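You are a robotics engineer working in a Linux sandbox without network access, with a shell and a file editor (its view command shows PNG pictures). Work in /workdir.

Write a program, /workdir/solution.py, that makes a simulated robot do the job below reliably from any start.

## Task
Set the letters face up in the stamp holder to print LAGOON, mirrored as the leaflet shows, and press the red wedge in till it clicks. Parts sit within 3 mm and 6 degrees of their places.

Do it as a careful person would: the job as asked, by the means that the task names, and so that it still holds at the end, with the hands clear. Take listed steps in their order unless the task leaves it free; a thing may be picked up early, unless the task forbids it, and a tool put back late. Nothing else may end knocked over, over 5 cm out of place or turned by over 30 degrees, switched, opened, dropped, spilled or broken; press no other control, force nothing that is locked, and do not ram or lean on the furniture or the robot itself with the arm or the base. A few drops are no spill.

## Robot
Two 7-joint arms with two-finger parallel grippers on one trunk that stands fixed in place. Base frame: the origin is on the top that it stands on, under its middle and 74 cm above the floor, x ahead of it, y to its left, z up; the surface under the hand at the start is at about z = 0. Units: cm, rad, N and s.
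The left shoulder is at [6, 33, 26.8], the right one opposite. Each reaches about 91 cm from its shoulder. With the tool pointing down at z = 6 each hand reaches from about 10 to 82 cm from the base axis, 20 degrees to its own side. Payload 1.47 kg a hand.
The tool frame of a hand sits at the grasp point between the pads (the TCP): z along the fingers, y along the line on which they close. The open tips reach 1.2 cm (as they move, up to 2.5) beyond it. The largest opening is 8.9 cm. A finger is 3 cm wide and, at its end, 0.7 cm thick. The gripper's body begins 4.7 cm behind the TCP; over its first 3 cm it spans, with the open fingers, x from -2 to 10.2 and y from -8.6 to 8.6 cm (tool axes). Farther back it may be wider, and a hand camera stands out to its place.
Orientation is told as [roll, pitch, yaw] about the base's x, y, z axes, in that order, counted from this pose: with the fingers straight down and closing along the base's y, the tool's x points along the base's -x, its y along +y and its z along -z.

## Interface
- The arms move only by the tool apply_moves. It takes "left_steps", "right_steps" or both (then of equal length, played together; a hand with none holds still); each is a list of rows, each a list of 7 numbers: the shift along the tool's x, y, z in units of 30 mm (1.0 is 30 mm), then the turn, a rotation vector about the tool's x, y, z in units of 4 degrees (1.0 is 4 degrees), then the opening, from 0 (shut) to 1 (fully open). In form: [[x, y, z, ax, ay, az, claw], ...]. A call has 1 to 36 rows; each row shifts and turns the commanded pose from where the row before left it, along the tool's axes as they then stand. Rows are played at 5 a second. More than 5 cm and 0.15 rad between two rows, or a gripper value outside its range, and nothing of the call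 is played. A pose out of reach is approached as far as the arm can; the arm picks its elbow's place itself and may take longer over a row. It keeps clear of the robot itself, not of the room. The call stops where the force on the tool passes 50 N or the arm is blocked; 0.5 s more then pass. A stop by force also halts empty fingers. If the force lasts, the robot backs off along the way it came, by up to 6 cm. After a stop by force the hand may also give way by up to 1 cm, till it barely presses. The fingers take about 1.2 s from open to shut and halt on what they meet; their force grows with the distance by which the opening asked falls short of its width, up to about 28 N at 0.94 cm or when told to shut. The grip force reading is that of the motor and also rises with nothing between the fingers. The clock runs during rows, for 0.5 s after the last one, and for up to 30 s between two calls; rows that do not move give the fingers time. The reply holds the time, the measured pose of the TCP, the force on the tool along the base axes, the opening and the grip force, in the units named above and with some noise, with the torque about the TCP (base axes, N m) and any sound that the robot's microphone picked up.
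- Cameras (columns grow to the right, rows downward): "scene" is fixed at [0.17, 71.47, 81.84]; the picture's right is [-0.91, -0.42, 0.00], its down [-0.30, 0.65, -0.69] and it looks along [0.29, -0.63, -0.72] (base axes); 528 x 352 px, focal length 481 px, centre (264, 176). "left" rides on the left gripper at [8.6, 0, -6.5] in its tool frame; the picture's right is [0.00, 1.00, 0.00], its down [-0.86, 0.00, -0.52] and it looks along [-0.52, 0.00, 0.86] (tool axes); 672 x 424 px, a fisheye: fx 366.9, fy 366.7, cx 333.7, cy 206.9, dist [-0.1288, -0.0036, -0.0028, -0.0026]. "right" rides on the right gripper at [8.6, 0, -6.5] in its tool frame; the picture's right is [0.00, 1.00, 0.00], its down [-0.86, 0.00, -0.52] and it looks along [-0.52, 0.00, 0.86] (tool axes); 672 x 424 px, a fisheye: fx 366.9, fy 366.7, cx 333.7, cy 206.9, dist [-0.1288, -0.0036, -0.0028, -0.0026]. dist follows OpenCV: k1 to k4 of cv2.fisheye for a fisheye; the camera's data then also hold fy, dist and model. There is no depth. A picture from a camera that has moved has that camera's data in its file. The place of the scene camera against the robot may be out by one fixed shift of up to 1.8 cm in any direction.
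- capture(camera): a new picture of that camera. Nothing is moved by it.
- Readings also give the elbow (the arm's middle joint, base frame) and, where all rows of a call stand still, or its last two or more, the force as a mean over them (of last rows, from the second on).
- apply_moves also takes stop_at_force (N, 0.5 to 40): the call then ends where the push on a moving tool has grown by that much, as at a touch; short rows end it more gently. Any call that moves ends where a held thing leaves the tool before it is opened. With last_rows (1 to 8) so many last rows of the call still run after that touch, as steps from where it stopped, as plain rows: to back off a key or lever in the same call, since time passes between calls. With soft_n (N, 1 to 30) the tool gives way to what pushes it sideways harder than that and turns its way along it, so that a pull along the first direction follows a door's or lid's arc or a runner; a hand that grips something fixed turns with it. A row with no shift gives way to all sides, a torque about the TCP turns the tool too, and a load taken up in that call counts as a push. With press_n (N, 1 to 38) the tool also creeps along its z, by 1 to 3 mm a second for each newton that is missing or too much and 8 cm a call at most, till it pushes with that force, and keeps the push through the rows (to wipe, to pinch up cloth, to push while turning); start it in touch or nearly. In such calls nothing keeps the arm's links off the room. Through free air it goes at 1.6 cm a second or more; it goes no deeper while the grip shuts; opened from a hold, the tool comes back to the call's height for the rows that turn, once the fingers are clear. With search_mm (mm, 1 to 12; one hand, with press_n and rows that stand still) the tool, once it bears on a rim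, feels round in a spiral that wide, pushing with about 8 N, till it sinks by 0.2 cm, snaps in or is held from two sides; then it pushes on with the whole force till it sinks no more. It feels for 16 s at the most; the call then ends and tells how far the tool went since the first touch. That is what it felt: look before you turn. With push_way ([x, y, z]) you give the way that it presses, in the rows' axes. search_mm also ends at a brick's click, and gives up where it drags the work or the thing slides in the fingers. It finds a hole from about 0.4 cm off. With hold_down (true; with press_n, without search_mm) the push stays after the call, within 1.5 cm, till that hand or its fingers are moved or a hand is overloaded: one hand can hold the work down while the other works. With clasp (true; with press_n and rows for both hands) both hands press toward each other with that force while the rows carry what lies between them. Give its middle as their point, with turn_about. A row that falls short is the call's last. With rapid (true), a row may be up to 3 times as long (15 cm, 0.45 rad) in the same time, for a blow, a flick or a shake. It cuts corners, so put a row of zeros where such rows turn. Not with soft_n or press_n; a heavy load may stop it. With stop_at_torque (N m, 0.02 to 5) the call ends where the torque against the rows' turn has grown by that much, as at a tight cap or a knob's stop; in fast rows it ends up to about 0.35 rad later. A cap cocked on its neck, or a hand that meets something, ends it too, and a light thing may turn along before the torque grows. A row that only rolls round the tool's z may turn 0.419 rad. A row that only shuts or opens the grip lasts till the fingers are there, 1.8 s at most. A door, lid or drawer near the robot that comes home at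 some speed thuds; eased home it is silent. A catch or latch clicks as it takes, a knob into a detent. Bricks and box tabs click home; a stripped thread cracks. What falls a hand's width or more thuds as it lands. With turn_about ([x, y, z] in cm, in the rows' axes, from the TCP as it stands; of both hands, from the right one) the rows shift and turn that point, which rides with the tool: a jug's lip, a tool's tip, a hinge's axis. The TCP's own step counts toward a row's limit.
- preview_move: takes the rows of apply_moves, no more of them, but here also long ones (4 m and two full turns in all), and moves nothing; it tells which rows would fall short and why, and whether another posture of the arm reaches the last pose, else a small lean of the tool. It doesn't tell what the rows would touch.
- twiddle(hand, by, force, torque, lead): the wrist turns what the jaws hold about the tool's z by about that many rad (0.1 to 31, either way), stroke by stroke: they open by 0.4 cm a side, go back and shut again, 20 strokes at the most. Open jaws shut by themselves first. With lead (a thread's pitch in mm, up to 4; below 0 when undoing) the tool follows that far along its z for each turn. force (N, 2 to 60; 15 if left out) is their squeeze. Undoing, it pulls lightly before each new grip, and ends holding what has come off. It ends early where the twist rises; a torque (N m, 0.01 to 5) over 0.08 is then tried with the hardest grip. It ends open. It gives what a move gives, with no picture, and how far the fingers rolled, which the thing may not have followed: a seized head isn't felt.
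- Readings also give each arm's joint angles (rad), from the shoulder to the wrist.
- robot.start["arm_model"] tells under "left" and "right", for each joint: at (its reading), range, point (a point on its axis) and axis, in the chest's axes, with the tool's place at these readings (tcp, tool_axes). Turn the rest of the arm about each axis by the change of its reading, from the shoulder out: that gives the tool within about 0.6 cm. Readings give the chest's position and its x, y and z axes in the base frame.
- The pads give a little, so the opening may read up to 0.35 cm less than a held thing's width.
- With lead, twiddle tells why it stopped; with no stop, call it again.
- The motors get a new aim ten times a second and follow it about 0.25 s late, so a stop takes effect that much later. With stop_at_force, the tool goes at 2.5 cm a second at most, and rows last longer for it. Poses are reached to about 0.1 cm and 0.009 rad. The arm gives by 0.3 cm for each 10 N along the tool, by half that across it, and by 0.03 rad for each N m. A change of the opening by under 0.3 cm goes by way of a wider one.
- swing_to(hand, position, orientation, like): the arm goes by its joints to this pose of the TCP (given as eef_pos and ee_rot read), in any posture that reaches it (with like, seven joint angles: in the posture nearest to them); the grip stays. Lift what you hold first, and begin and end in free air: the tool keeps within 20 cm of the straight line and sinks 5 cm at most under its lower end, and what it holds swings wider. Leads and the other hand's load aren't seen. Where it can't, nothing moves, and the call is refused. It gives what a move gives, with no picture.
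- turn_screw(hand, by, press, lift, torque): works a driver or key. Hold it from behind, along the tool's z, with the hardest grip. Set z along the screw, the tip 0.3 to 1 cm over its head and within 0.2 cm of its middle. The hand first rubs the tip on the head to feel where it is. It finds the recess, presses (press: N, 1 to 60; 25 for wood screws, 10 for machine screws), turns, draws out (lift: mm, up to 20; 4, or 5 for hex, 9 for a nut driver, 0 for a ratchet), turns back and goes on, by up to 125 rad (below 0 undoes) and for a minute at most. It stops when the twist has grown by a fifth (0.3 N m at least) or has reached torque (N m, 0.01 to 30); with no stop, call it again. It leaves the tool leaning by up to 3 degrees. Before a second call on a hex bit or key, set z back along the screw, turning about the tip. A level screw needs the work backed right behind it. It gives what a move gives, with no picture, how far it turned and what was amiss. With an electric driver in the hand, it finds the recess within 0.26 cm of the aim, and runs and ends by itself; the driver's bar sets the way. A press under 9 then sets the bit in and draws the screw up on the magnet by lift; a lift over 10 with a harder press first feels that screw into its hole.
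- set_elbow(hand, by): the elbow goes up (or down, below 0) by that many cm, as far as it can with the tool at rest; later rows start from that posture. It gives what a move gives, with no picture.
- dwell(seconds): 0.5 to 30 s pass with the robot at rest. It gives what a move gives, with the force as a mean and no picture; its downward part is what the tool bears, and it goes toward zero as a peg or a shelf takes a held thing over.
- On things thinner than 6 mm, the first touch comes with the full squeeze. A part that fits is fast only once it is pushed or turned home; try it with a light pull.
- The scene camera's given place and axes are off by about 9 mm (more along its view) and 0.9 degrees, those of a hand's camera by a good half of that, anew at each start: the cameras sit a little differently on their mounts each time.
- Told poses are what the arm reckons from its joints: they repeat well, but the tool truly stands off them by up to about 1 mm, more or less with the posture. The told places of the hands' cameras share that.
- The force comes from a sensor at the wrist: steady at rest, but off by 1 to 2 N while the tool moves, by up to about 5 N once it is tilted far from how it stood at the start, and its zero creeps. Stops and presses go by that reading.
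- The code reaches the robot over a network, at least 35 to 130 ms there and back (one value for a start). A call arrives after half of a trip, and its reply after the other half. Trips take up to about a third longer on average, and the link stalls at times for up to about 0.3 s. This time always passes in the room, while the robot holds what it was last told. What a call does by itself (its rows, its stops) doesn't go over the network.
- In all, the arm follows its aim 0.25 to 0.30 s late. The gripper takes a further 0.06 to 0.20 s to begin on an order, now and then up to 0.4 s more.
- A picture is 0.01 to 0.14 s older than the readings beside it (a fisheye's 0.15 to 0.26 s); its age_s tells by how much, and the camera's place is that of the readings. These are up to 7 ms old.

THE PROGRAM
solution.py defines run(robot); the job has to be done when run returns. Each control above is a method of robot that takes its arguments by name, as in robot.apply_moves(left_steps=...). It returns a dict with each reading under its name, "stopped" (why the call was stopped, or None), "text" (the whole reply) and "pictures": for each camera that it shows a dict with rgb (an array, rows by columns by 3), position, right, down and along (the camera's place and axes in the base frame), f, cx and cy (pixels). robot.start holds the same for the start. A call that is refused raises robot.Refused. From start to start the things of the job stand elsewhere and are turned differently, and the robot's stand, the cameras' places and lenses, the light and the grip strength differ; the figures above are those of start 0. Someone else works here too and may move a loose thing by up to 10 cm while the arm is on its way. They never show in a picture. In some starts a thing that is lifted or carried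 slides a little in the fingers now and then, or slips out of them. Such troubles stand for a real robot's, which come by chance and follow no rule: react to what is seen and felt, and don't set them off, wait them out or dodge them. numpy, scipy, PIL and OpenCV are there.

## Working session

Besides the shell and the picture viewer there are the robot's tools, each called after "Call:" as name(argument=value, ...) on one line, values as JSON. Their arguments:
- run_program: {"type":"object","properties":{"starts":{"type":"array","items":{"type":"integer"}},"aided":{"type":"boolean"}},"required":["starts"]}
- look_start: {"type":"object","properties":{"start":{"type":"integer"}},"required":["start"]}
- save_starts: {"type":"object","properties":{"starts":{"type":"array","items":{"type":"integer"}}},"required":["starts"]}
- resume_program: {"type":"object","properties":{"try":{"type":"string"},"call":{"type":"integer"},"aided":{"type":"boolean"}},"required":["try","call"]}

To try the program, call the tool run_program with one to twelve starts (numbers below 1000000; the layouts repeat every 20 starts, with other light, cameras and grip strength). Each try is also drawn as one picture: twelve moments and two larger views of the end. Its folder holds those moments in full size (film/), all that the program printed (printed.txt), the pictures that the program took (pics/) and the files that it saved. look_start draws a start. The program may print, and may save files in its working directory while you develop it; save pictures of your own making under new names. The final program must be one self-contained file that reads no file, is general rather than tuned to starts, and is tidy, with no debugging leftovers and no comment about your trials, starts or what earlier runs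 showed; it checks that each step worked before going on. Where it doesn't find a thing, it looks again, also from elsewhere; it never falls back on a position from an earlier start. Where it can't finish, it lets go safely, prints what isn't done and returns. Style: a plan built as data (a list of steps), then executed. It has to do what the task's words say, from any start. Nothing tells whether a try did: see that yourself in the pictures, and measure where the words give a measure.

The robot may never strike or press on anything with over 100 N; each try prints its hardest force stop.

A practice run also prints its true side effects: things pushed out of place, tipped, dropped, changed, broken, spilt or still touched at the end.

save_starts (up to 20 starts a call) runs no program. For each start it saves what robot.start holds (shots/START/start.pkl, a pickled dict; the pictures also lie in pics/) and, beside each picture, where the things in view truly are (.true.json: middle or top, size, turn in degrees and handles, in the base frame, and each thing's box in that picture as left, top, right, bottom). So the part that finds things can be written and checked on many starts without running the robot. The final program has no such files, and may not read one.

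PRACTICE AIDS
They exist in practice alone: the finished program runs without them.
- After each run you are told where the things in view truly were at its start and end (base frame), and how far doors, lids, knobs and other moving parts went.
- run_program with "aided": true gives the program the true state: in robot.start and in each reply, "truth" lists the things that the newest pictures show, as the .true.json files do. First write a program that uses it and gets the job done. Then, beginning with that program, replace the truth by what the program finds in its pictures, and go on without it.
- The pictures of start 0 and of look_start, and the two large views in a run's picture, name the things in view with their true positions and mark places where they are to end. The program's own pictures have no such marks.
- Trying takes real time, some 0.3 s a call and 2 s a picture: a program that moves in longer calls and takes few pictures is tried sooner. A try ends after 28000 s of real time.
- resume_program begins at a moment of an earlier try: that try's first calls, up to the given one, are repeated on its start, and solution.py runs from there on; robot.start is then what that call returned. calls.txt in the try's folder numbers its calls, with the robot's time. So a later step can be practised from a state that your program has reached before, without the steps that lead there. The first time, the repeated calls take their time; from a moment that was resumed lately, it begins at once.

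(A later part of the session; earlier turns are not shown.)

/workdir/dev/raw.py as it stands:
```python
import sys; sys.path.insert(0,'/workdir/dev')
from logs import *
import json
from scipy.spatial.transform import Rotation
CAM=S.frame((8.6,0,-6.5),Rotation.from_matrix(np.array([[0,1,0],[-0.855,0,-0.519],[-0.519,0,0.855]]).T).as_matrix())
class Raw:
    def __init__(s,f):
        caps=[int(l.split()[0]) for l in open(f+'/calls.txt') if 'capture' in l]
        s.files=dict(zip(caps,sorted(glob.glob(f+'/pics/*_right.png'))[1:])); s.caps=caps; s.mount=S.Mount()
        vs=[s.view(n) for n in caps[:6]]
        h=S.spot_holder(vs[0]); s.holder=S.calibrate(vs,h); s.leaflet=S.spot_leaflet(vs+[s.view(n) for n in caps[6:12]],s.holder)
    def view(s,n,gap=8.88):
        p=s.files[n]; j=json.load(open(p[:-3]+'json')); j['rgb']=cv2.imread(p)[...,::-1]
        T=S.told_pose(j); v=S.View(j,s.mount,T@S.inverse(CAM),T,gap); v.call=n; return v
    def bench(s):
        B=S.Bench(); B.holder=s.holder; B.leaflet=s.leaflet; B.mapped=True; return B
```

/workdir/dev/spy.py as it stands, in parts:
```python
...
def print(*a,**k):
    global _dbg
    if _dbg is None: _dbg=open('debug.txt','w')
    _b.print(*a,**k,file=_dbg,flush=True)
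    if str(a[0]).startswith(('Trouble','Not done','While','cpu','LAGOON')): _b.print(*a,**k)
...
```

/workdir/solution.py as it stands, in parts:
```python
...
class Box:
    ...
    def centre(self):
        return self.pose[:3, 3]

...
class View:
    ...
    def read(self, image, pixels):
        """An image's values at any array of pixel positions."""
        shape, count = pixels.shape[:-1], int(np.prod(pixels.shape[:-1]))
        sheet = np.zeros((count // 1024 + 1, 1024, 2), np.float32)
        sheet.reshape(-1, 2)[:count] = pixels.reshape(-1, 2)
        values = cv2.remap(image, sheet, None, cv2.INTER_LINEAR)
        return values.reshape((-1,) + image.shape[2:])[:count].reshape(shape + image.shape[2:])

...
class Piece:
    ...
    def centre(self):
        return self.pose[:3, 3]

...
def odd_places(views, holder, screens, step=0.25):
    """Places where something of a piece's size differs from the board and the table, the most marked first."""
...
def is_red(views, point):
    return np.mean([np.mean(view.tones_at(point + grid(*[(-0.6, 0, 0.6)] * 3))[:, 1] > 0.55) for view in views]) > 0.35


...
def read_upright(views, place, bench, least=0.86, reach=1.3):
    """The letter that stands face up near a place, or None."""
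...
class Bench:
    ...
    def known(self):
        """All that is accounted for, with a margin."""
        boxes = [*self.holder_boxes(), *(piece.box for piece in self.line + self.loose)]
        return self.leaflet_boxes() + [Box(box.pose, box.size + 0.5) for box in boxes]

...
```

Call:
run_program(starts=[3014,3015,3016,3017,3018,3019,3020,3021,3022,3023,3024,3025], aided=false)

```text
start 3014: the program ran to its end; ended at 446 s after 344 calls; force stops 0; side effects: none; picture: runs/029_start3014/film.png
truly, at the start (base frame, cm): letter l block middle [16.4, -5.8, 2.4], turned 105.0 degrees; letter a block middle [41.5, -40.1, 1.1], turned 17.0 degrees; letter g block middle [31.2, 5.8, 2.4], turned 45.0 degrees; letter o block middle [31.0, -18.8, 2.4], turned -99.0 degrees; letter o block middle [32.6, -7.4, 2.4], turned -143.0 degrees; letter n block middle [38.9, 1.5, 2.4], turned 177.0 degrees; red locking wedge middle [20.6, -1.5, 2.3], turned -59.0 degrees; letter e block middle [29.3, 19.0, 2.4], turned -90.0 degrees; letter stamp leaflet middle [52.3, -6.6, 13.3], turned -91.0 degrees; letter m block middle [19.3, 10.5, 2.4], turned -90.0 degrees; letter c block middle [23.8, -32.0, 2.4], turned -90.0 degrees; stamp holder middle [26.8, -7.0, 2.6], turned -90.0 degrees; stamp project board middle [26.8, -7.0, 1.0], turned -90.0 degrees
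truly, at the end (base frame, cm): letter l block middle [26.8, -13.6, 4.4], turned -90.0 degrees; letter a block middle [26.8, -11.7, 4.4], turned -90.0 degrees; letter g block middle [26.8, -9.4, 4.4], turned -90.0 degrees; letter o block middle [26.8, -7.0, 4.4], turned -90.0 degrees; letter o block middle [26.8, -4.4, 4.4], turned 90.0 degrees; letter n block middle [26.9, -2.2, 4.4], turned 90.0 degrees; red locking wedge middle [26.8, -0.3, 4.3], turned 90.0 degrees; letter c block middle [23.8, -32.0, 2.4], turned -90.0 degrees
Done: move the left hand aside
Done: find the holder
Done: find the pieces
Done: set the L (piece 1)
Done: set the A (piece 2)
Done: set the G (piece 3)
Done: set the O (piece 4)
Done: set the O (piece 5)
Trouble at 'set the N (piece 6)': the fingers did not close on the N
Done: find the pieces
Done: set the N (piece 6)
Done: proofread the line
Done: set the wedge (piece 7)
Done: press the wedge till it clicks
Done: check the stamp and take the hand away
LAGOON is set and the wedge has clicked.

start 3015: the program ran to its end; ended at 319 s after 226 calls; force stops 0; side effects: none; picture: runs/029_start3015/film.png
truly, at the start (base frame, cm): letter l block middle [37.3, -1.9, 2.4], turned -88.0 degrees; letter a block middle [34.7, 4.9, 2.4], turned 80.0 degrees; letter g block middle [33.1, -14.8, 2.4], turned -8.0 degrees; letter o block middle [21.3, -4.1, 2.4], turned 60.0 degrees; letter o block middle [15.8, -3.9, 2.4], turned -112.0 degrees; letter n block middle [36.1, -40.2, 1.2], turned 81.0 degrees; red locking wedge middle [32.8, 22.3, 2.3], turned 110.0 degrees; letter stamp leaflet middle [52.9, -10.1, 13.3], turned -92.0 degrees; letter c block middle [23.8, -32.0, 2.4], turned -90.0 degrees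; stamp holder middle [26.8, -7.0, 2.6], turned -90.0 degrees; letter e block middle [29.3, 19.0, 2.4], turned -90.0 degrees; stamp project board middle [26.8, -7.0, 1.0], turned -90.0 degrees; letter m block middle [19.3, 10.5, 2.4], turned -90.0 degrees
truly, at the end (base frame, cm): letter l block middle [26.9, -13.6, 4.4], turned -90.0 degrees; letter a block middle [26.8, -11.7, 4.4], turned -90.0 degrees; letter g block middle [26.9, -9.4, 4.4], turned -90.0 degrees; letter o block middle [26.8, -7.0, 4.4], turned -90.0 degrees; letter o block middle [26.9, -4.4, 4.4], turned -90.0 degrees; letter n block middle [26.8, -2.2, 4.4], turned -90.0 degrees; red locking wedge middle [26.8, -0.3, 4.3], turned 89.0 degrees; letter c block middle [23.8, -32.0, 2.4], turned -90.0 degrees; letter stamp leaflet middle [52.9, -10.1, 13.3], turned -92.0 degrees
Done: move the left hand aside
Done: find the holder
Done: find the pieces
Done: set the L (piece 1)
Done: set the A (piece 2)
Done: set the G (piece 3)
Done: set the O (piece 4)
Done: set the O (piece 5)
Done: set the N (piece 6)
Done: proofread the line
Done: set the wedge (piece 7)
Done: press the wedge till it clicks
Done: check the stamp and take the hand away
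LAGOON is set and the wedge has clicked.

start 3016: the program ran to its end; ended at 342 s after 248 calls; force stops 0; side effects: none; picture: runs/029_start3016/film.png
truly, at the start (base frame, cm): letter l block middle [17.3, -6.6, 2.4], turned 26.0 degrees; letter a block middle [17.5, -31.5, 2.4], turned -8.0 degrees; letter g block middle [36.7, 5.3, 2.4], turned -128.0 degrees; letter o block middle [37.8, -26.8, 2.4], turned 33.0 degrees; letter o block middle [17.5, 18.0, 2.4], turned -56.0 degrees; letter n block middle [33.8, -15.5, 2.4], turned -142.0 degrees; red locking wedge middle [24.8, 23.2, 2.3], turned -173.0 degrees; letter stamp leaflet middle [51.1, -10.7, 13.3], turned -90.0 degrees; letter e block middle [29.3, 19.0, 2.4], turned -90.0 degrees; letter m block middle [19.3, 10.5, 2.4], turned -90.0 degrees; stamp holder middle [26.8, -7.0, 2.6], turned -90.0 degrees; stamp project board middle [26.8, -7.0, 1.0], turned -90.0 degrees
truly, at the end (base frame, cm): letter l block middle [26.8, -13.7, 4.4], turned -90.0 degrees; letter a block middle [26.9, -11.7, 4.4], turned -90.0 degrees; letter g block middle [26.9, -9.5, 4.4], turned -90.0 degrees; letter o block middle [26.9, -4.4, 4.4], turned -90.0 degrees; letter o block middle [26.9, -7.0, 4.4], turned 90.0 degrees; letter n block middle [26.9, -2.2, 4.4], turned 89.0 degrees; red locking wedge middle [26.9, -0.3, 4.3], turned 90.0 degrees; letter c block middle [23.8, -32.0, 2.4], turned -90.0 degrees; letter stamp leaflet middle [51.1, -10.7, 13.3], turned -90.0 degrees
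Done: move the left hand aside
Done: find the holder
Done: find the pieces
Done: set the L (piece 1)
Done: set the A (piece 2)
Done: set the G (piece 3)
Done: set the O (piece 4)
Done: set the O (piece 5)
Done: set the N (piece 6)
Done: proofread the line
Done: set the wedge (piece 7)
Done: press the wedge till it clicks
Done: check the stamp and take the hand away
LAGOON is set and the wedge has clicked.

start 3017: the program ran to its end; ended at 498 s after 349 calls; force stops 0; side effects: none; picture: runs/029_start3017/film.png
truly, at the start (base frame, cm): letter l block middle [14.6, -12.5, 2.4], turned -166.0 degrees; letter a block middle [37.2, -5.7, 2.4], turned -134.0 degrees; letter g block middle [35.1, -34.6, 2.4], turned 81.0 degrees; letter o block middle [38.3, -12.3, 2.4], turned 10.0 degrees; letter o block middle [29.6, 13.7, 2.4], turned -144.0 degrees; letter n block middle [14.8, -6.5, 2.4], turned 131.0 degrees; red locking wedge middle [10.9, 5.7, 0.7], turned -1.0 degrees; letter stamp leaflet middle [51.9, -13.3, 13.3], turned -92.0 degrees; letter e block middle [29.3, 9.0, 2.4], turned -90.0 degrees; letter c block middle [23.8, -42.0, 2.4], turned -90.0 degrees; letter m block middle [19.3, 0.5, 2.4], turned -90.0 degrees; stamp holder middle [26.8, -17.0, 2.6], turned -90.0 degrees; stamp project board middle [26.8, -17.0, 1.0], turned -90.0 degrees
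truly, at the end (base frame, cm): letter l block middle [26.8, -23.6, 4.4], turned -90.0 degrees; letter a block middle [26.8, -21.7, 4.4], turned -90.0 degrees; letter g block middle [26.8, -19.4, 4.4], turned -90.0 degrees; letter o block middle [26.8, -14.4, 4.4], turned -90.0 degrees; letter o block middle [26.8, -17.0, 4.4], turned 90.0 degrees; letter n block middle [26.9, -12.2, 4.4], turned -90.0 degrees; red locking wedge middle [26.8, -10.3, 4.3], turned -90.0 degrees; letter c block middle [23.8, -42.0, 2.4], turned -90.0 degrees; stamp holder middle [26.8, -17.1, 2.6], turned -90.0 degrees; stamp project board middle [26.8, -17.0, 1.0], turned -90.0 degrees; letter stamp leaflet middle [51.9, -13.3, 13.3], turned -92.0 degrees
Done: move the left hand aside
Done: find the holder
Done: find the pieces
Done: set the L (piece 1)
Trouble at 'set the A (piece 2)': the A is no longer where it was
Done: find the pieces
Done: set the A (piece 2)
Done: set the G (piece 3)
Done: set the O (piece 4)
Done: set the O (piece 5)
Done: set the N (piece 6)
Done: proofread the line
Done: set the wedge (piece 7)
Done: press the wedge till it clicks
Done: check the stamp and take the hand away
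LAGOON is set and the wedge has clicked.

start 3018: the program ran to its end; ended at 612 s after 451 calls; force stops 0; side effects: none; picture: runs/029_start3018/film.png
truly, at the start (base frame, cm): letter l block middle [21.9, 7.6, 1.2], turned -152.0 degrees; letter a block middle [26.9, -0.5, 2.4], turned 149.0 degrees; letter g block middle [40.0, 25.1, 2.0], turned 35.0 degrees; letter o block middle [39.1, -23.5, 2.4], turned -10.0 degrees; letter o block middle [42.4, 7.4, 2.4], turned -22.0 degrees; letter n block middle [21.4, -14.2, 1.0], turned 65.0 degrees; red locking wedge middle [47.0, -14.7, 2.3], turned -21.0 degrees; stamp holder middle [36.8, -7.0, 2.6], turned -90.0 degrees; letter e block middle [39.3, 19.0, 2.4], turned -90.0 degrees; stamp project board middle [36.8, -7.0, 1.0], turned -90.0 degrees; letter stamp leaflet middle [62.8, -7.0, 13.3], turned -90.0 degrees; letter m block middle [29.3, 10.5, 2.4], turned -90.0 degrees; letter c block middle [33.8, -32.0, 2.4], turned -90.0 degrees
truly, at the end (base frame, cm): letter l block middle [36.9, -13.7, 4.4], turned -90.0 degrees; letter a block middle [36.9, -11.7, 4.4], turned -90.0 degrees; letter g block middle [36.8, -9.4, 4.4], turned -90.0 degrees; letter o block middle [36.8, -4.4, 4.4], turned 90.0 degrees; letter o block middle [36.8, -7.0, 4.4], turned -90.0 degrees; letter n block middle [36.8, -2.2, 4.4], turned 90.0 degrees; red locking wedge middle [36.9, -0.3, 4.3], turned -90.0 degrees; letter c block middle [33.8, -32.0, 2.4], turned -90.0 degrees
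Done: move the left hand aside
Done: find the holder
Done: find the pieces
Done: set the L (piece 1)
Done: set the A (piece 2)
Trouble at 'set the G (piece 3)': the G slipped out of the fingers
Done: find the pieces
Done: set the G (piece 3)
Done: set the O (piece 4)
Done: set the O (piece 5)
Done: set the N (piece 6)
Done: proofread the line
Done: set the wedge (piece 7)
Done: press the wedge till it clicks
Done: check the stamp and take the hand away
LAGOON is set and the wedge has clicked.

start 3019: the program ran to its end; ended at 806 s after 546 calls; force stops 0; side effects: none; picture: runs/029_start3019/film.png
truly, at the start (base frame, cm): letter l block middle [41.1, 3.6, 2.4], turned -132.0 degrees; letter a block middle [23.7, -19.8, 2.4], turned -36.0 degrees; letter g block middle [44.0, -28.8, 2.4], turned 44.0 degrees; letter o block middle [46.6, -12.6, 1.4], turned -102.0 degrees; letter o block middle [44.4, 8.5, 2.4], turned 162.0 degrees; letter n block middle [26.1, -32.4, 2.4], turned -66.0 degrees; red locking wedge middle [33.5, -44.6, 1.1], turned 89.0 degrees; letter c block middle [28.8, -37.0, 2.4], turned -90.0 degrees; letter e block middle [34.3, 14.0, 2.4], turned -90.0 degrees; letter m block middle [24.3, 5.5, 2.4], turned -90.0 degrees; letter stamp leaflet middle [57.8, -12.0, 13.3], turned -90.0 degrees; stamp holder middle [31.8, -12.0, 2.6], turned -90.0 degrees; stamp project board middle [31.8, -12.0, 1.0], turned -90.0 degrees
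truly, at the end (base frame, cm): letter l block middle [31.8, -18.6, 4.4], turned -90.0 degrees; letter a block middle [31.8, -16.7, 4.4], turned -90.0 degrees; letter g block middle [31.8, -14.4, 4.4], turned -90.0 degrees; letter o block middle [31.9, -9.4, 4.4], turned -90.0 degrees; letter o block middle [31.8, -12.0, 4.4], turned -90.0 degrees; letter n block middle [31.8, -7.2, 4.4], turned -90.0 degrees; red locking wedge middle [31.8, -5.3, 4.3], turned -90.0 degrees; letter c block middle [28.8, -37.0, 2.4], turned -90.0 degrees; stamp holder middle [31.8, -12.1, 2.6], turned -90.0 degrees; stamp project board middle [31.8, -12.0, 1.0], turned -90.0 degrees
Done: move the left hand aside
Done: find the holder
Trouble at 'find the pieces': not in sight: G
Done: find the pieces
Done: set the L (piece 1)
Done: set the A (piece 2)
Done: set the G (piece 3)
Trouble at 'set the O (piece 4)': the O slipped out of the fingers
Done: find the pieces
Done: set the O (piece 4)
Done: set the O (piece 5)
Done: set the N (piece 6)
Done: proofread the line
Done: set the wedge (piece 7)
Done: press the wedge till it clicks
Done: check the stamp and take the hand away
LAGOON is set and the wedge has clicked.

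start 3020: the program ran to its end; ended at 479 s after 321 calls; force stops 0; side effects: none; picture: runs/029_start3020/film.png
truly, at the start (base frame, cm): letter l block middle [38.5, -9.0, 2.4], turned -79.0 degrees; letter a block middle [34.9, -1.6, 2.4], turned -3.0 degrees; letter g block middle [10.4, 21.2, 1.2], turned -146.0 degrees; letter o block middle [37.9, -23.9, 2.4], turned 36.0 degrees; letter o block middle [27.7, 18.3, 2.4], turned 110.0 degrees; letter n block middle [32.1, -31.8, 2.4], turned 125.0 degrees; red locking wedge middle [36.0, 13.6, 2.3], turned -136.0 degrees; letter stamp leaflet middle [52.0, -0.2, 13.3], turned -92.0 degrees; stamp holder middle [26.8, -2.0, 2.6], turned -90.0 degrees; stamp project board middle [26.8, -2.0, 1.0], turned -90.0 degrees; letter e block middle [29.3, 24.0, 2.4], turned -90.0 degrees; letter m block middle [19.3, 15.5, 2.4], turned -90.0 degrees; letter c block middle [23.8, -27.0, 2.4], turned -90.0 degrees
truly, at the end (base frame, cm): letter l block middle [26.8, -8.6, 4.4], turned -90.0 degrees; letter a block middle [26.8, -6.7, 4.4], turned -90.0 degrees; letter g block middle [26.8, -4.4, 4.4], turned -90.0 degrees; letter o block middle [26.9, -2.0, 4.4], turned -90.0 degrees; letter o block middle [26.8, 0.6, 4.4], turned -90.0 degrees; letter n block middle [26.8, 2.8, 4.4], turned 90.0 degrees; red locking wedge middle [26.8, 4.7, 4.3], turned 90.0 degrees; letter c block middle [23.8, -27.0, 2.4], turned -90.0 degrees
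Done: move the left hand aside
Done: find the holder
Done: find the pieces
Done: set the L (piece 1)
Done: set the A (piece 2)
Done: set the G (piece 3)
Done: set the O (piece 4)
Done: set the O (piece 5)
Done: set the N (piece 6)
Done: proofread the line
Done: set the wedge (piece 7)
Done: press the wedge till it clicks
Done: check the stamp and take the hand away
LAGOON is set and the wedge has clicked.

start 3021: the program ran to its end; ended at 645 s after 425 calls; force stops 0; side effects: none; picture: runs/029_start3021/film.png
truly, at the start (base frame, cm): letter l block middle [42.3, -10.9, 2.4], turned 127.0 degrees; letter a block middle [21.2, -21.1, 2.4], turned -149.0 degrees; letter g block middle [43.7, 8.0, 2.4], turned 123.0 degrees; letter o block middle [42.1, -18.3, 2.4], turned 89.0 degrees; letter o block middle [15.6, 22.6, 1.4], turned 71.0 degrees; letter n block middle [16.2, -3.0, 1.2], turned 29.0 degrees; red locking wedge middle [35.1, -20.3, 2.3], turned -146.0 degrees; letter stamp leaflet middle [58.6, 4.7, 13.3], turned -90.0 degrees; letter e block middle [34.3, 24.0, 2.4], turned -90.0 degrees; letter m block middle [24.3, 15.5, 2.4], turned -90.0 degrees; stamp holder middle [31.8, -2.0, 2.6], turned -90.0 degrees; letter c block middle [28.8, -27.0, 2.4], turned -90.0 degrees; stamp project board middle [31.8, -2.0, 1.0], turned -90.0 degrees
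truly, at the end (base frame, cm): letter l block middle [31.9, -8.6, 4.4], turned -90.0 degrees; letter a block middle [31.9, -6.7, 4.4], turned -90.0 degrees; letter g block middle [31.9, -4.4, 4.4], turned -90.0 degrees; letter o block middle [31.8, -2.0, 4.4], turned 90.0 degrees; letter o block middle [31.8, 0.6, 4.4], turned 90.0 degrees; letter n block middle [31.9, 2.9, 4.4], turned -90.0 degrees; red locking wedge middle [31.9, 4.7, 4.3], turned 90.0 degrees; letter c block middle [28.8, -27.0, 2.4], turned -90.0 degrees
Done: move the left hand aside
Done: find the holder
Trouble at 'find the pieces': not in sight: wedge
Done: find the pieces
Done: set the L (piece 1)
Done: set the A (piece 2)
Done: set the G (piece 3)
Done: set the O (piece 4)
Done: set the O (piece 5)
Done: set the N (piece 6)
Done: proofread the line
Done: set the wedge (piece 7)
Done: press the wedge till it clicks
Done: check the stamp and take the hand away
LAGOON is set and the wedge has clicked.

start 3022: the program ran to its end; ended at 735 s after 489 calls; force stops 0; side effects: none; picture: runs/029_start3022/film.png
truly, at the start (base frame, cm): letter l block middle [37.7, -7.4, 2.4], turned -112.0 degrees; letter a block middle [38.1, -21.3, 2.4], turned -169.0 degrees; letter g block middle [19.4, -3.8, 2.4], turned 108.0 degrees; letter o block middle [38.3, -28.2, 2.4], turned -44.0 degrees; letter o block middle [44.5, -15.6, 2.4], turned 84.0 degrees; letter n block middle [38.5, -15.2, 2.4], turned -174.0 degrees; red locking wedge middle [23.5, -24.4, 2.3], turned 70.0 degrees; letter c block middle [28.8, -42.0, 2.4], turned -90.0 degrees; letter stamp leaflet middle [57.8, -17.0, 13.3], turned -90.0 degrees; letter e block middle [34.3, 9.0, 2.4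], turned -90.0 degrees; letter m block middle [24.3, 0.5, 2.4], turned -90.0 degrees; stamp holder middle [31.8, -17.0, 2.6], turned -90.0 degrees; stamp project board middle [31.8, -17.0, 1.0], turned -90.0 degrees
truly, at the end (base frame, cm): letter l block middle [31.9, -23.6, 4.4], turned -90.0 degrees; letter a block middle [31.8, -21.7, 4.4], turned -90.0 degrees; letter g block middle [31.8, -19.4, 4.4], turned -90.0 degrees; letter o block middle [31.9, -17.0, 4.4], turned -90.0 degrees; letter o block middle [31.8, -14.4, 4.4], turned 90.0 degrees; letter n block middle [31.8, -12.2, 4.4], turned 90.0 degrees; red locking wedge middle [31.8, -10.3, 4.3], turned -91.0 degrees; letter c block middle [28.8, -42.0, 2.4], turned -90.0 degrees; stamp holder middle [31.8, -17.0, 2.6], turned -90.0 degrees; stamp project board middle [31.8, -17.0, 1.0], turned -90.0 degrees; letter stamp leaflet middle [57.8, -17.0, 13.3], turned -90.0 degrees
Done: move the left hand aside
Done: find the holder
Done: find the pieces
Done: set the L (piece 1)
Done: set the A (piece 2)
Done: set the G (piece 3)
Done: set the O (piece 4)
Trouble at 'set the O (piece 5)': the O slipped out of the fingers
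Done: find the pieces
Done: set the O (piece 5)
Done: set the N (piece 6)
Done: proofread the line
Done: set the wedge (piece 7)
Done: press the wedge till it clicks
Done: check the stamp and take the hand away
LAGOON is set and the wedge has clicked.

start 3023: the program ran to its end; ended at 499 s after 342 calls; force stops 0; side effects: none; picture: runs/029_start3023/film.png
truly, at the start (base frame, cm): letter l block middle [28.0, -8.8, 2.4], turned 175.0 degrees; letter a block middle [20.9, -15.2, 2.4], turned -1.0 degrees; letter g block middle [19.1, 0.6, 2.4], turned -82.0 degrees; letter o block middle [42.7, -23.3, 2.4], turned 154.0 degrees; letter o block middle [46.8, -15.1, 1.6], turned -90.0 degrees; letter n block middle [19.8, -26.4, 2.4], turned 130.0 degrees; red locking wedge middle [43.6, 6.2, 2.3], turned -161.0 degrees; letter e block middle [34.3, 4.0, 2.4], turned -90.0 degrees; stamp holder middle [31.8, -22.0, 2.6], turned -90.0 degrees; letter stamp leaflet middle [57.8, -22.0, 13.3], turned -90.0 degrees; stamp project board middle [31.8, -22.0, 1.0], turned -90.0 degrees; letter m block middle [24.3, -4.5, 2.4], turned -90.0 degrees; letter c block middle [28.8, -47.0, 2.4], turned -90.0 degrees
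truly, at the end (base frame, cm): letter l block middle [31.8, -28.6, 4.4], turned -90.0 degrees; letter a block middle [31.8, -26.7, 4.4], turned -90.0 degrees; letter g block middle [31.9, -24.4, 4.4], turned -90.0 degrees; letter o block middle [31.8, -22.0, 4.4], turned 90.0 degrees; letter o block middle [31.8, -19.4, 4.4], turned 90.0 degrees; letter n block middle [31.8, -17.1, 4.4], turned -90.0 degrees; red locking wedge middle [31.8, -15.3, 4.3], turned 90.0 degrees; letter c block middle [28.8, -47.0, 2.4], turned -90.0 degrees; stamp holder middle [31.8, -22.0, 2.6], turned -90.0 degrees; stamp project board middle [31.8, -22.0, 1.0], turned -90.0 degrees; letter stamp leaflet middle [57.8, -22.0, 13.3], turned -90.0 degrees
Done: move the left hand aside
Done: find the holder
Done: find the pieces
Done: set the L (piece 1)
Done: set the A (piece 2)
Done: set the G (piece 3)
Done: set the O (piece 4)
Done: set the O (piece 5)
Done: set the N (piece 6)
Done: proofread the line
Done: set the wedge (piece 7)
Done: press the wedge till it clicks
Done: check the stamp and take the hand away
LAGOON is set and the wedge has clicked.

start 3024: the program ran to its end; ended at 416 s after 311 calls; force stops 0; side effects: none; picture: runs/029_start3024/film.png
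truly, at the start (base frame, cm): letter l block middle [30.8, 15.7, 2.4], turned -80.0 degrees; letter a block middle [20.2, 4.2, 2.4], turned -80.0 degrees; letter g block middle [24.5, 21.3, 2.4], turned 104.0 degrees; letter o block middle [41.6, -30.6, 1.2], turned 89.0 degrees; letter o block middle [33.5, -0.3, 2.4], turned -48.0 degrees; letter n block middle [18.6, -8.9, 2.4], turned -174.0 degrees; red locking wedge middle [15.5, 4.9, 2.3], turned 24.0 degrees; letter stamp leaflet middle [51.8, -6.7, 13.3], turned -88.0 degrees; stamp holder middle [26.8, -7.0, 2.6], turned -90.0 degrees; stamp project board middle [26.8, -7.0, 1.0], turned -90.0 degrees; letter e block middle [29.3, 19.0, 2.4], turned -90.0 degrees; letter m block middle [19.3, 10.5, 2.4], turned -90.0 degrees; letter c block middle [23.8, -32.0, 2.4], turned -90.0 degrees
truly, at the end (base frame, cm): letter l block middle [26.9, -13.7, 4.4], turned -90.0 degrees; letter a block middle [26.9, -11.7, 4.4], turned -90.0 degrees; letter g block middle [26.9, -9.5, 4.4], turned -90.0 degrees; letter o block middle [26.9, -4.4, 4.4], turned -90.0 degrees; letter o block middle [26.9, -7.0, 4.4], turned 90.0 degrees; letter n block middle [26.9, -2.2, 4.4], turned 90.0 degrees; red locking wedge middle [26.9, -0.3, 4.3], turned 90.0 degrees; letter c block middle [23.8, -32.0, 2.4], turned -90.0 degrees
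Done: move the left hand aside
Done: find the holder
Done: find the pieces
Trouble at 'set the L (piece 1)': the L is no longer where it was
Done: find the pieces
Done: set the L (piece 1)
Done: set the A (piece 2)
Done: set the G (piece 3)
Done: set the O (piece 4)
Done: set the O (piece 5)
Done: set the N (piece 6)
Done: proofread the line
Done: set the wedge (piece 7)
Done: press the wedge till it clicks
Done: check the stamp and take the hand away
LAGOON is set and the wedge has clicked.

start 3025: the program ran to its end; ended at 401 s after 286 calls; force stops 0; side effects: none; picture: runs/029_start3025/film.png
truly, at the start (base frame, cm): letter l block middle [20.8, 16.8, 0.9], turned -96.0 degrees; letter a block middle [51.7, -39.3, 1.2], turned -102.0 degrees; letter g block middle [24.6, -17.9, 2.4], turned -178.0 degrees; letter o block middle [37.1, -28.8, 2.4], turned 50.0 degrees; letter o block middle [46.3, -9.5, 2.4], turned 85.0 degrees; letter n block middle [47.4, -31.4, 2.4], turned -44.0 degrees; red locking wedge middle [46.9, -0.5, 2.3], turned -2.0 degrees; letter e block middle [39.3, 14.0, 2.4], turned -90.0 degrees; letter m block middle [29.3, 5.5, 2.4], turned -90.0 degrees; letter stamp leaflet middle [62.6, -13.4, 13.3], turned -88.0 degrees; stamp holder middle [36.8, -12.0, 2.6], turned -90.0 degrees; stamp project board middle [36.8, -12.0, 1.0], turned -90.0 degrees; letter c block middle [33.8, -37.0, 2.4], turned -90.0 degrees
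truly, at the end (base frame, cm): letter l block middle [36.9, -18.6, 4.4], turned -90.0 degrees; letter a block middle [36.9, -16.7, 4.4], turned -90.0 degrees; letter g block middle [36.8, -14.4, 4.4], turned -90.0 degrees; letter o block middle [36.9, -12.0, 4.4], turned 90.0 degrees; letter o block middle [36.9, -9.4, 4.4], turned -90.0 degrees; letter n block middle [36.9, -7.2, 4.4], turned -90.0 degrees; red locking wedge middle [36.9, -5.3, 4.3], turned -90.0 degrees; letter c block middle [33.8, -37.0, 2.4], turned -90.0 degrees; stamp holder middle [36.9, -12.1, 2.6], turned -90.0 degrees; stamp project board middle [36.8, -12.0, 1.0], turned -90.0 degrees
Done: move the left hand aside
Done: find the holder
Done: find the pieces
Done: set the L (piece 1)
Done: set the A (piece 2)
Done: set the G (piece 3)
Done: set the O (piece 4)
Done: set the O (piece 5)
Done: set the N (piece 6)
Done: proofread the line
Done: set the wedge (piece 7)
Done: press the wedge till it clicks
Done: check the stamp and take the hand away
LAGOON is set and the wedge has clicked.
```

```bash
cd /workdir && python3 - <<'EOF'
import glob,cv2,numpy as np
ims=[]
for f in sorted(glob.glob('runs/028_*')+glob.glob('runs/029_*')):
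    im=cv2.imread(sorted(glob.glob(f+'/pics/*_right.png'))[-1]); im=cv2.resize(im[50:330,130:540],None,fx=.8,fy=.8,interpolation=cv2.INTER_AREA)
    cv2.putText(im,f[-4:],(4,16),0,.55,(0,0,255),2); ims.append(im)
cv2.imwrite('/tmp/ends.png',np.vstack([np.hstack(ims[i:i+4]) for i in range(0,20,4)]))
EOF
cat > dev/t44.py <<'EOF'
# where the letters stand in the first survey and in the second, from the saved pictures
from raw import *
for f in sys.argv[1:]:
    R=Raw('/workdir/runs/'+f); B=R.bench(); print(f)
    for n in R.caps[:int(36)]:
        v=R.view(n); P=[p for p,m in S.odd_places([v],R.holder,B.known()) if m>0.55]
        print(' ',n,v.eye.round(0),[(int(round(p[0])),int(round(p[1])),'R' if S.is_red([v],p) else '') for p in P])
EOF
cd dev; python3 t44.py 029_start3021 | sed "s/, '')/)/g" | cut -c1-230 | head -36; cmp ../solution.py ../runs/029_start3025/solution.py && echo same
```

```text
029_start3021
  7 [ 24. -11.  50.] [(21, -21), (29, -27), (42, -18), (35, -20, 'R'), (43, -11), (16, -3)]
  10 [27. -2. 24.] [(24, 15), (42, -11), (21, -21), (35, -20, 'R'), (29, -26), (41, -18), (34, 23)]
  13 [32.  7. 22.] [(44, 8), (18, -3), (35, -20, 'R'), (41, -18)]
  16 [ 32. -12.  22.] [(43, -11), (17, -4), (25, 14)]
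  19 [31. -3. 25.] [(42, -18), (43, -11), (24, 15), (21, -21), (43, 8), (35, -20, 'R'), (29, -26)]
  22 [41. -2. 22.] [(42, -18), (43, -11), (35, -20, 'R'), (18, -3), (43, 8), (25, 15), (22, -20), (30, -26)]
  25 [ 38. -28.  30.] [(42, -18), (29, -27), (35, -20, 'R'), (42, -11)]
  28 [ 24. -28.  30.] [(21, -21), (29, -27), (35, -20, 'R')]
  31 [23. -3. 30.] [(24, 15), (21, -21), (42, -11), (16, -3), (42, -18), (29, -27), (35, -20, 'R'), (16, 22)]
  34 [38. -2. 30.] [(42, -18), (44, 8), (42, -11), (35, -20, 'R'), (29, -27), (34, 23)]
  37 [38. 24. 30.] [(44, 8), (34, 24), (25, 16)]
  40 [24. 24. 30.] [(24, 16), (15, 23), (34, 24), (43, 9)]
  43 [15. 22. 19.] [(24, 16), (16, 23)]
  47 [ 7. 16. 15.] [(17, 23), (24, 16)]
  50 [ 8. 23. 17.] [(17, 23), (24, 16)]
  54 [23. 31. 15.] [(24, 16), (15, 22), (34, 24)]
  58 [23. 14. 14.] [(15, 24)]
  62 [ 35. -19.  19.] [(42, -18), (29, -27), (21, -21), (42, -11), (30, -18, 'R')]
  66 [ 27. -28.  14.] [(41, -19), (30, -18, 'R'), (21, -21), (29, -27), (41, -12)]
  70 [ 27. -12.  14.] [(21, -21), (42, -18), (29, -27), (44, -10), (42, -11), (30, -18, 'R'), (44, -4)]
  73 [ 43. -12.  14.] [(42, -18), (30, -18, 'R'), (30, -26), (23, -20)]
  76 [ 43. -28.  14.] [(42, -18), (42, -11), (30, -27), (30, -18, 'R')]
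  79 [31. -3. 24.] [(42, -18), (43, -11), (24, 15), (16, 0), (17, -4), (31, -19, 'R')]
  82 [ 23. -11.  19.] [(16, -3), (42, -11), (24, 14), (6, -4)]
  85 [23.  8. 19.] [(43, 8), (17, -3), (42, -10)]
  88 [42.  7. 19.] [(43, -11), (25, 15), (42, -17), (19, -2), (18, -2), (31, -16, 'R')]
  91 [ 41. -11.  19.] [(30, -18, 'R'), (44, 8), (22, -21), (19, -4)]
  95 [ 4. 23. 18.] [(17, 23)]
  98 [ 0. 22. 18.] []
  101 [ 8. 21. 16.] []
  105 [ 41. -40.  30.] [(43, -16)]
  108 [ 20. -37.  30.] [(29, -27), (21, -21)]
  111 [ 19. -14.  30.] [(29, -27), (30, -18, 'R'), (21, -21), (16, -3), (42, -18), (42, -11)]
  114 [ 43. -15.  30.] [(42, -18), (29, -27), (30, -18, 'R'), (42, -11), (22, -21)]
  117 [43. 12. 30.] [(44, 8), (43, -11)]
same
```

View /tmp/ends.png

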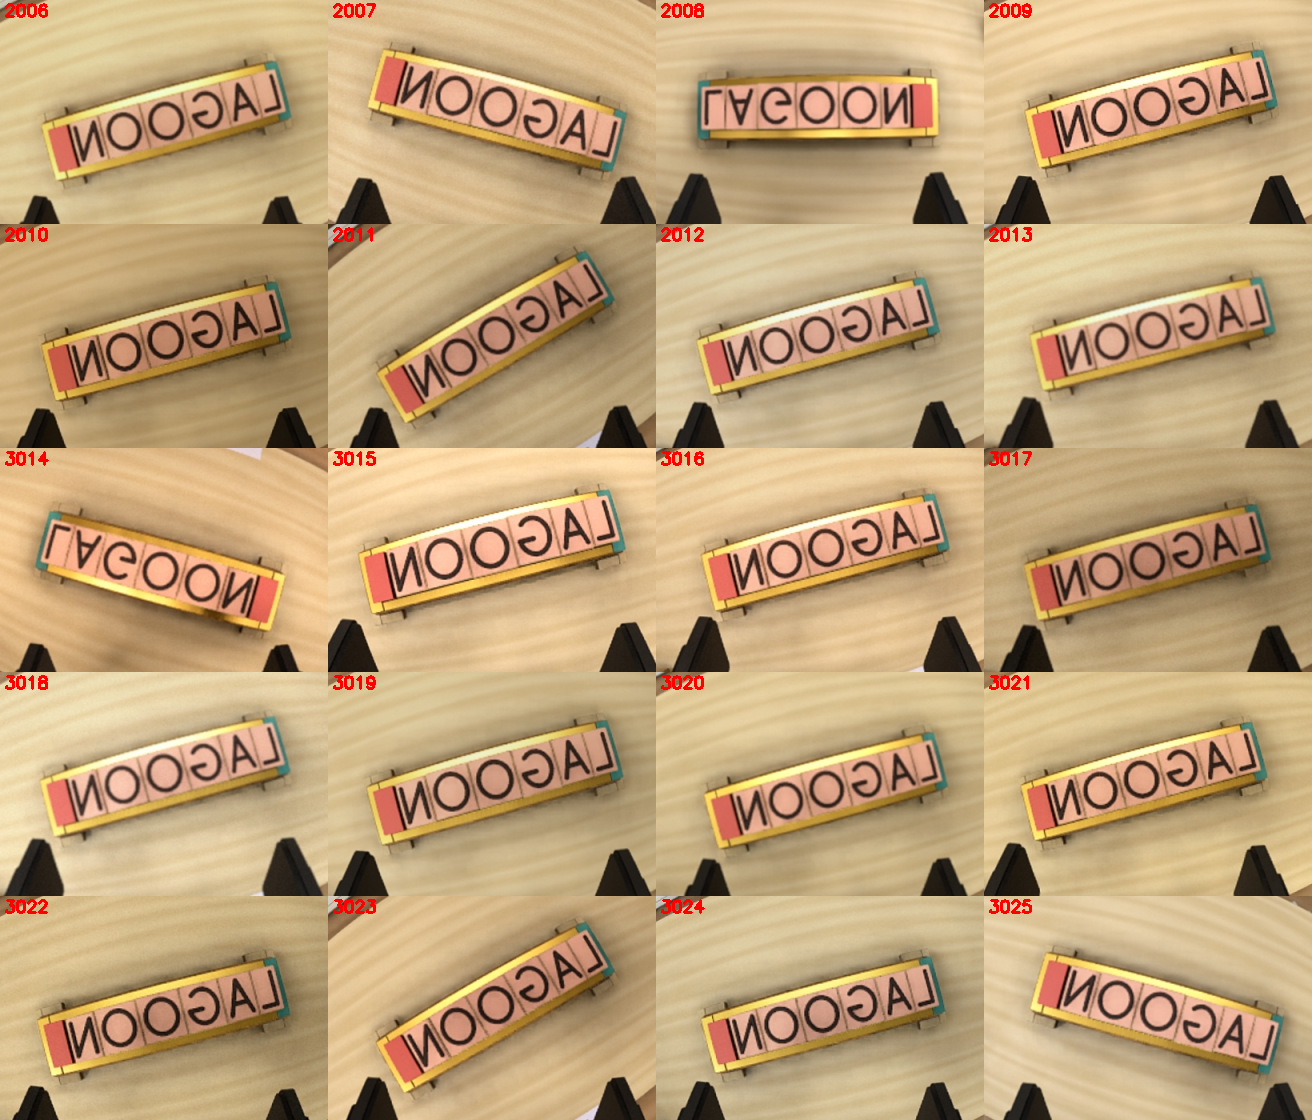

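```bash
cd /workdir/dev && cat > t45.py <<'EOF'
from raw import *
for f,kind in (('028_start2007','L'),('029_start3014','N'),('029_start3017','A'),('029_start3019','G'),('029_start3024','L')):
    R=Raw('/workdir/runs/'+f); B=R.bench(); seen=[]
    for n in R.caps[1:62]:
        v=R.view(n)
        if not 20<v.eye[2]<34: continue
        for p,m in S.odd_places([v],R.holder,B.known()):
            if m<0.55: continue
            pc=S.read_upright([v],p,B,0.8)
            if pc and pc.kind==kind:
                c=pc.centre[:2].round(1).tolist()
                if not seen or np.hypot(c[0]-seen[-1][1][0],c[1]-seen[-1][1][1])>1: seen.append((n,c))
    print(f,kind,seen,flush=True)
EOF
timeout 560 python3 t45.py; cd ..; python3 -c "import ast;ast.parse(open('solution.py').read())"; cmp solution.py dev/final_v2.py && tail -52 solution.py
```

```text
028_start2007 L [(9, [33.5, 0.6]), (98, [32.8, 9.7])]
029_start3014 N [(13, [39.1, 1.6]), (243, [31.4, 7.5])]
029_start3017 A [(22, [37.5, -5.7]), (103, [37.0, 4.0])]
029_start3019 G [(19, [44.3, -28.8]), (19, [45.3, -29.7]), (22, [44.3, -28.7]), (171, [40.0, -25.2])]
029_start3024 L [(9, [30.9, 15.9]), (79, [37.2, 12.9])]

    def withdraw(self):
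        hand = self.hand
        poses = frame(hand.chain.shoulder * [1, 1, 0] + (26, -8, CLEAR_HEIGHT), [tool_axes(yaw) for yaw in ALL_YAWS])
        q, usable = hand.chain.solve(poses)
        any(map(hand.travel, poses[usable][np.argsort(hand.travel_cost(q[usable]))][:6]))


# ------------------------------------------------------------------ the plan

@dataclass(eq=False)
class Step:
    name: str
    do: Callable
    is_done: Callable
    tries: int = 5


def make_plan(job):
    bench = job.bench

    def setting(slot):
        return Step(f"set the {ORDER[slot]} (piece {slot + 1})", partial(job.set_piece, slot),
                    lambda: len(bench.line) > slot or job.locked, 7)

    return [Step("move the left hand aside", job.make_room, lambda: job.parked, 2),
            Step("find the holder", job.find_holder, lambda: bench.holder is not None, 2),
            Step("find the pieces", job.survey, lambda: job.surveyed or job.locked),
            *[setting(slot) for slot in range(len(WORD))],
            Step("proofread the line", job.proofread, lambda: job.line_checked or job.locked),
            setting(len(WORD)),
            Step("press the wedge till it clicks", job.press_wedge, lambda: job.pressed and job.locked, 3),
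            Step("check the stamp and take the hand away", job.finish, lambda: job.finished, 2)]


def run(robot):
    """Always does the first step of the plan that isn't done; trouble may undo earlier ones."""
    job = Job(robot)
    plan, failures = make_plan(job), Counter()
    while step := next((step for step in plan if not step.is_done()), None):
        try:
            step.do()
            print("Done:", step.name)
        except (Trouble, robot.Refused) as trouble:
            print(f"Trouble at '{step.name}': {trouble}")
            job.recover()
            failures[step] += 1
            if failures[step] >= step.tries:
                job.withdraw()
                print("Not done:", "; ".join(step.name for step in plan if not step.is_done()))
                return
    print(f"{WORD} is set and the wedge has clicked.")
```

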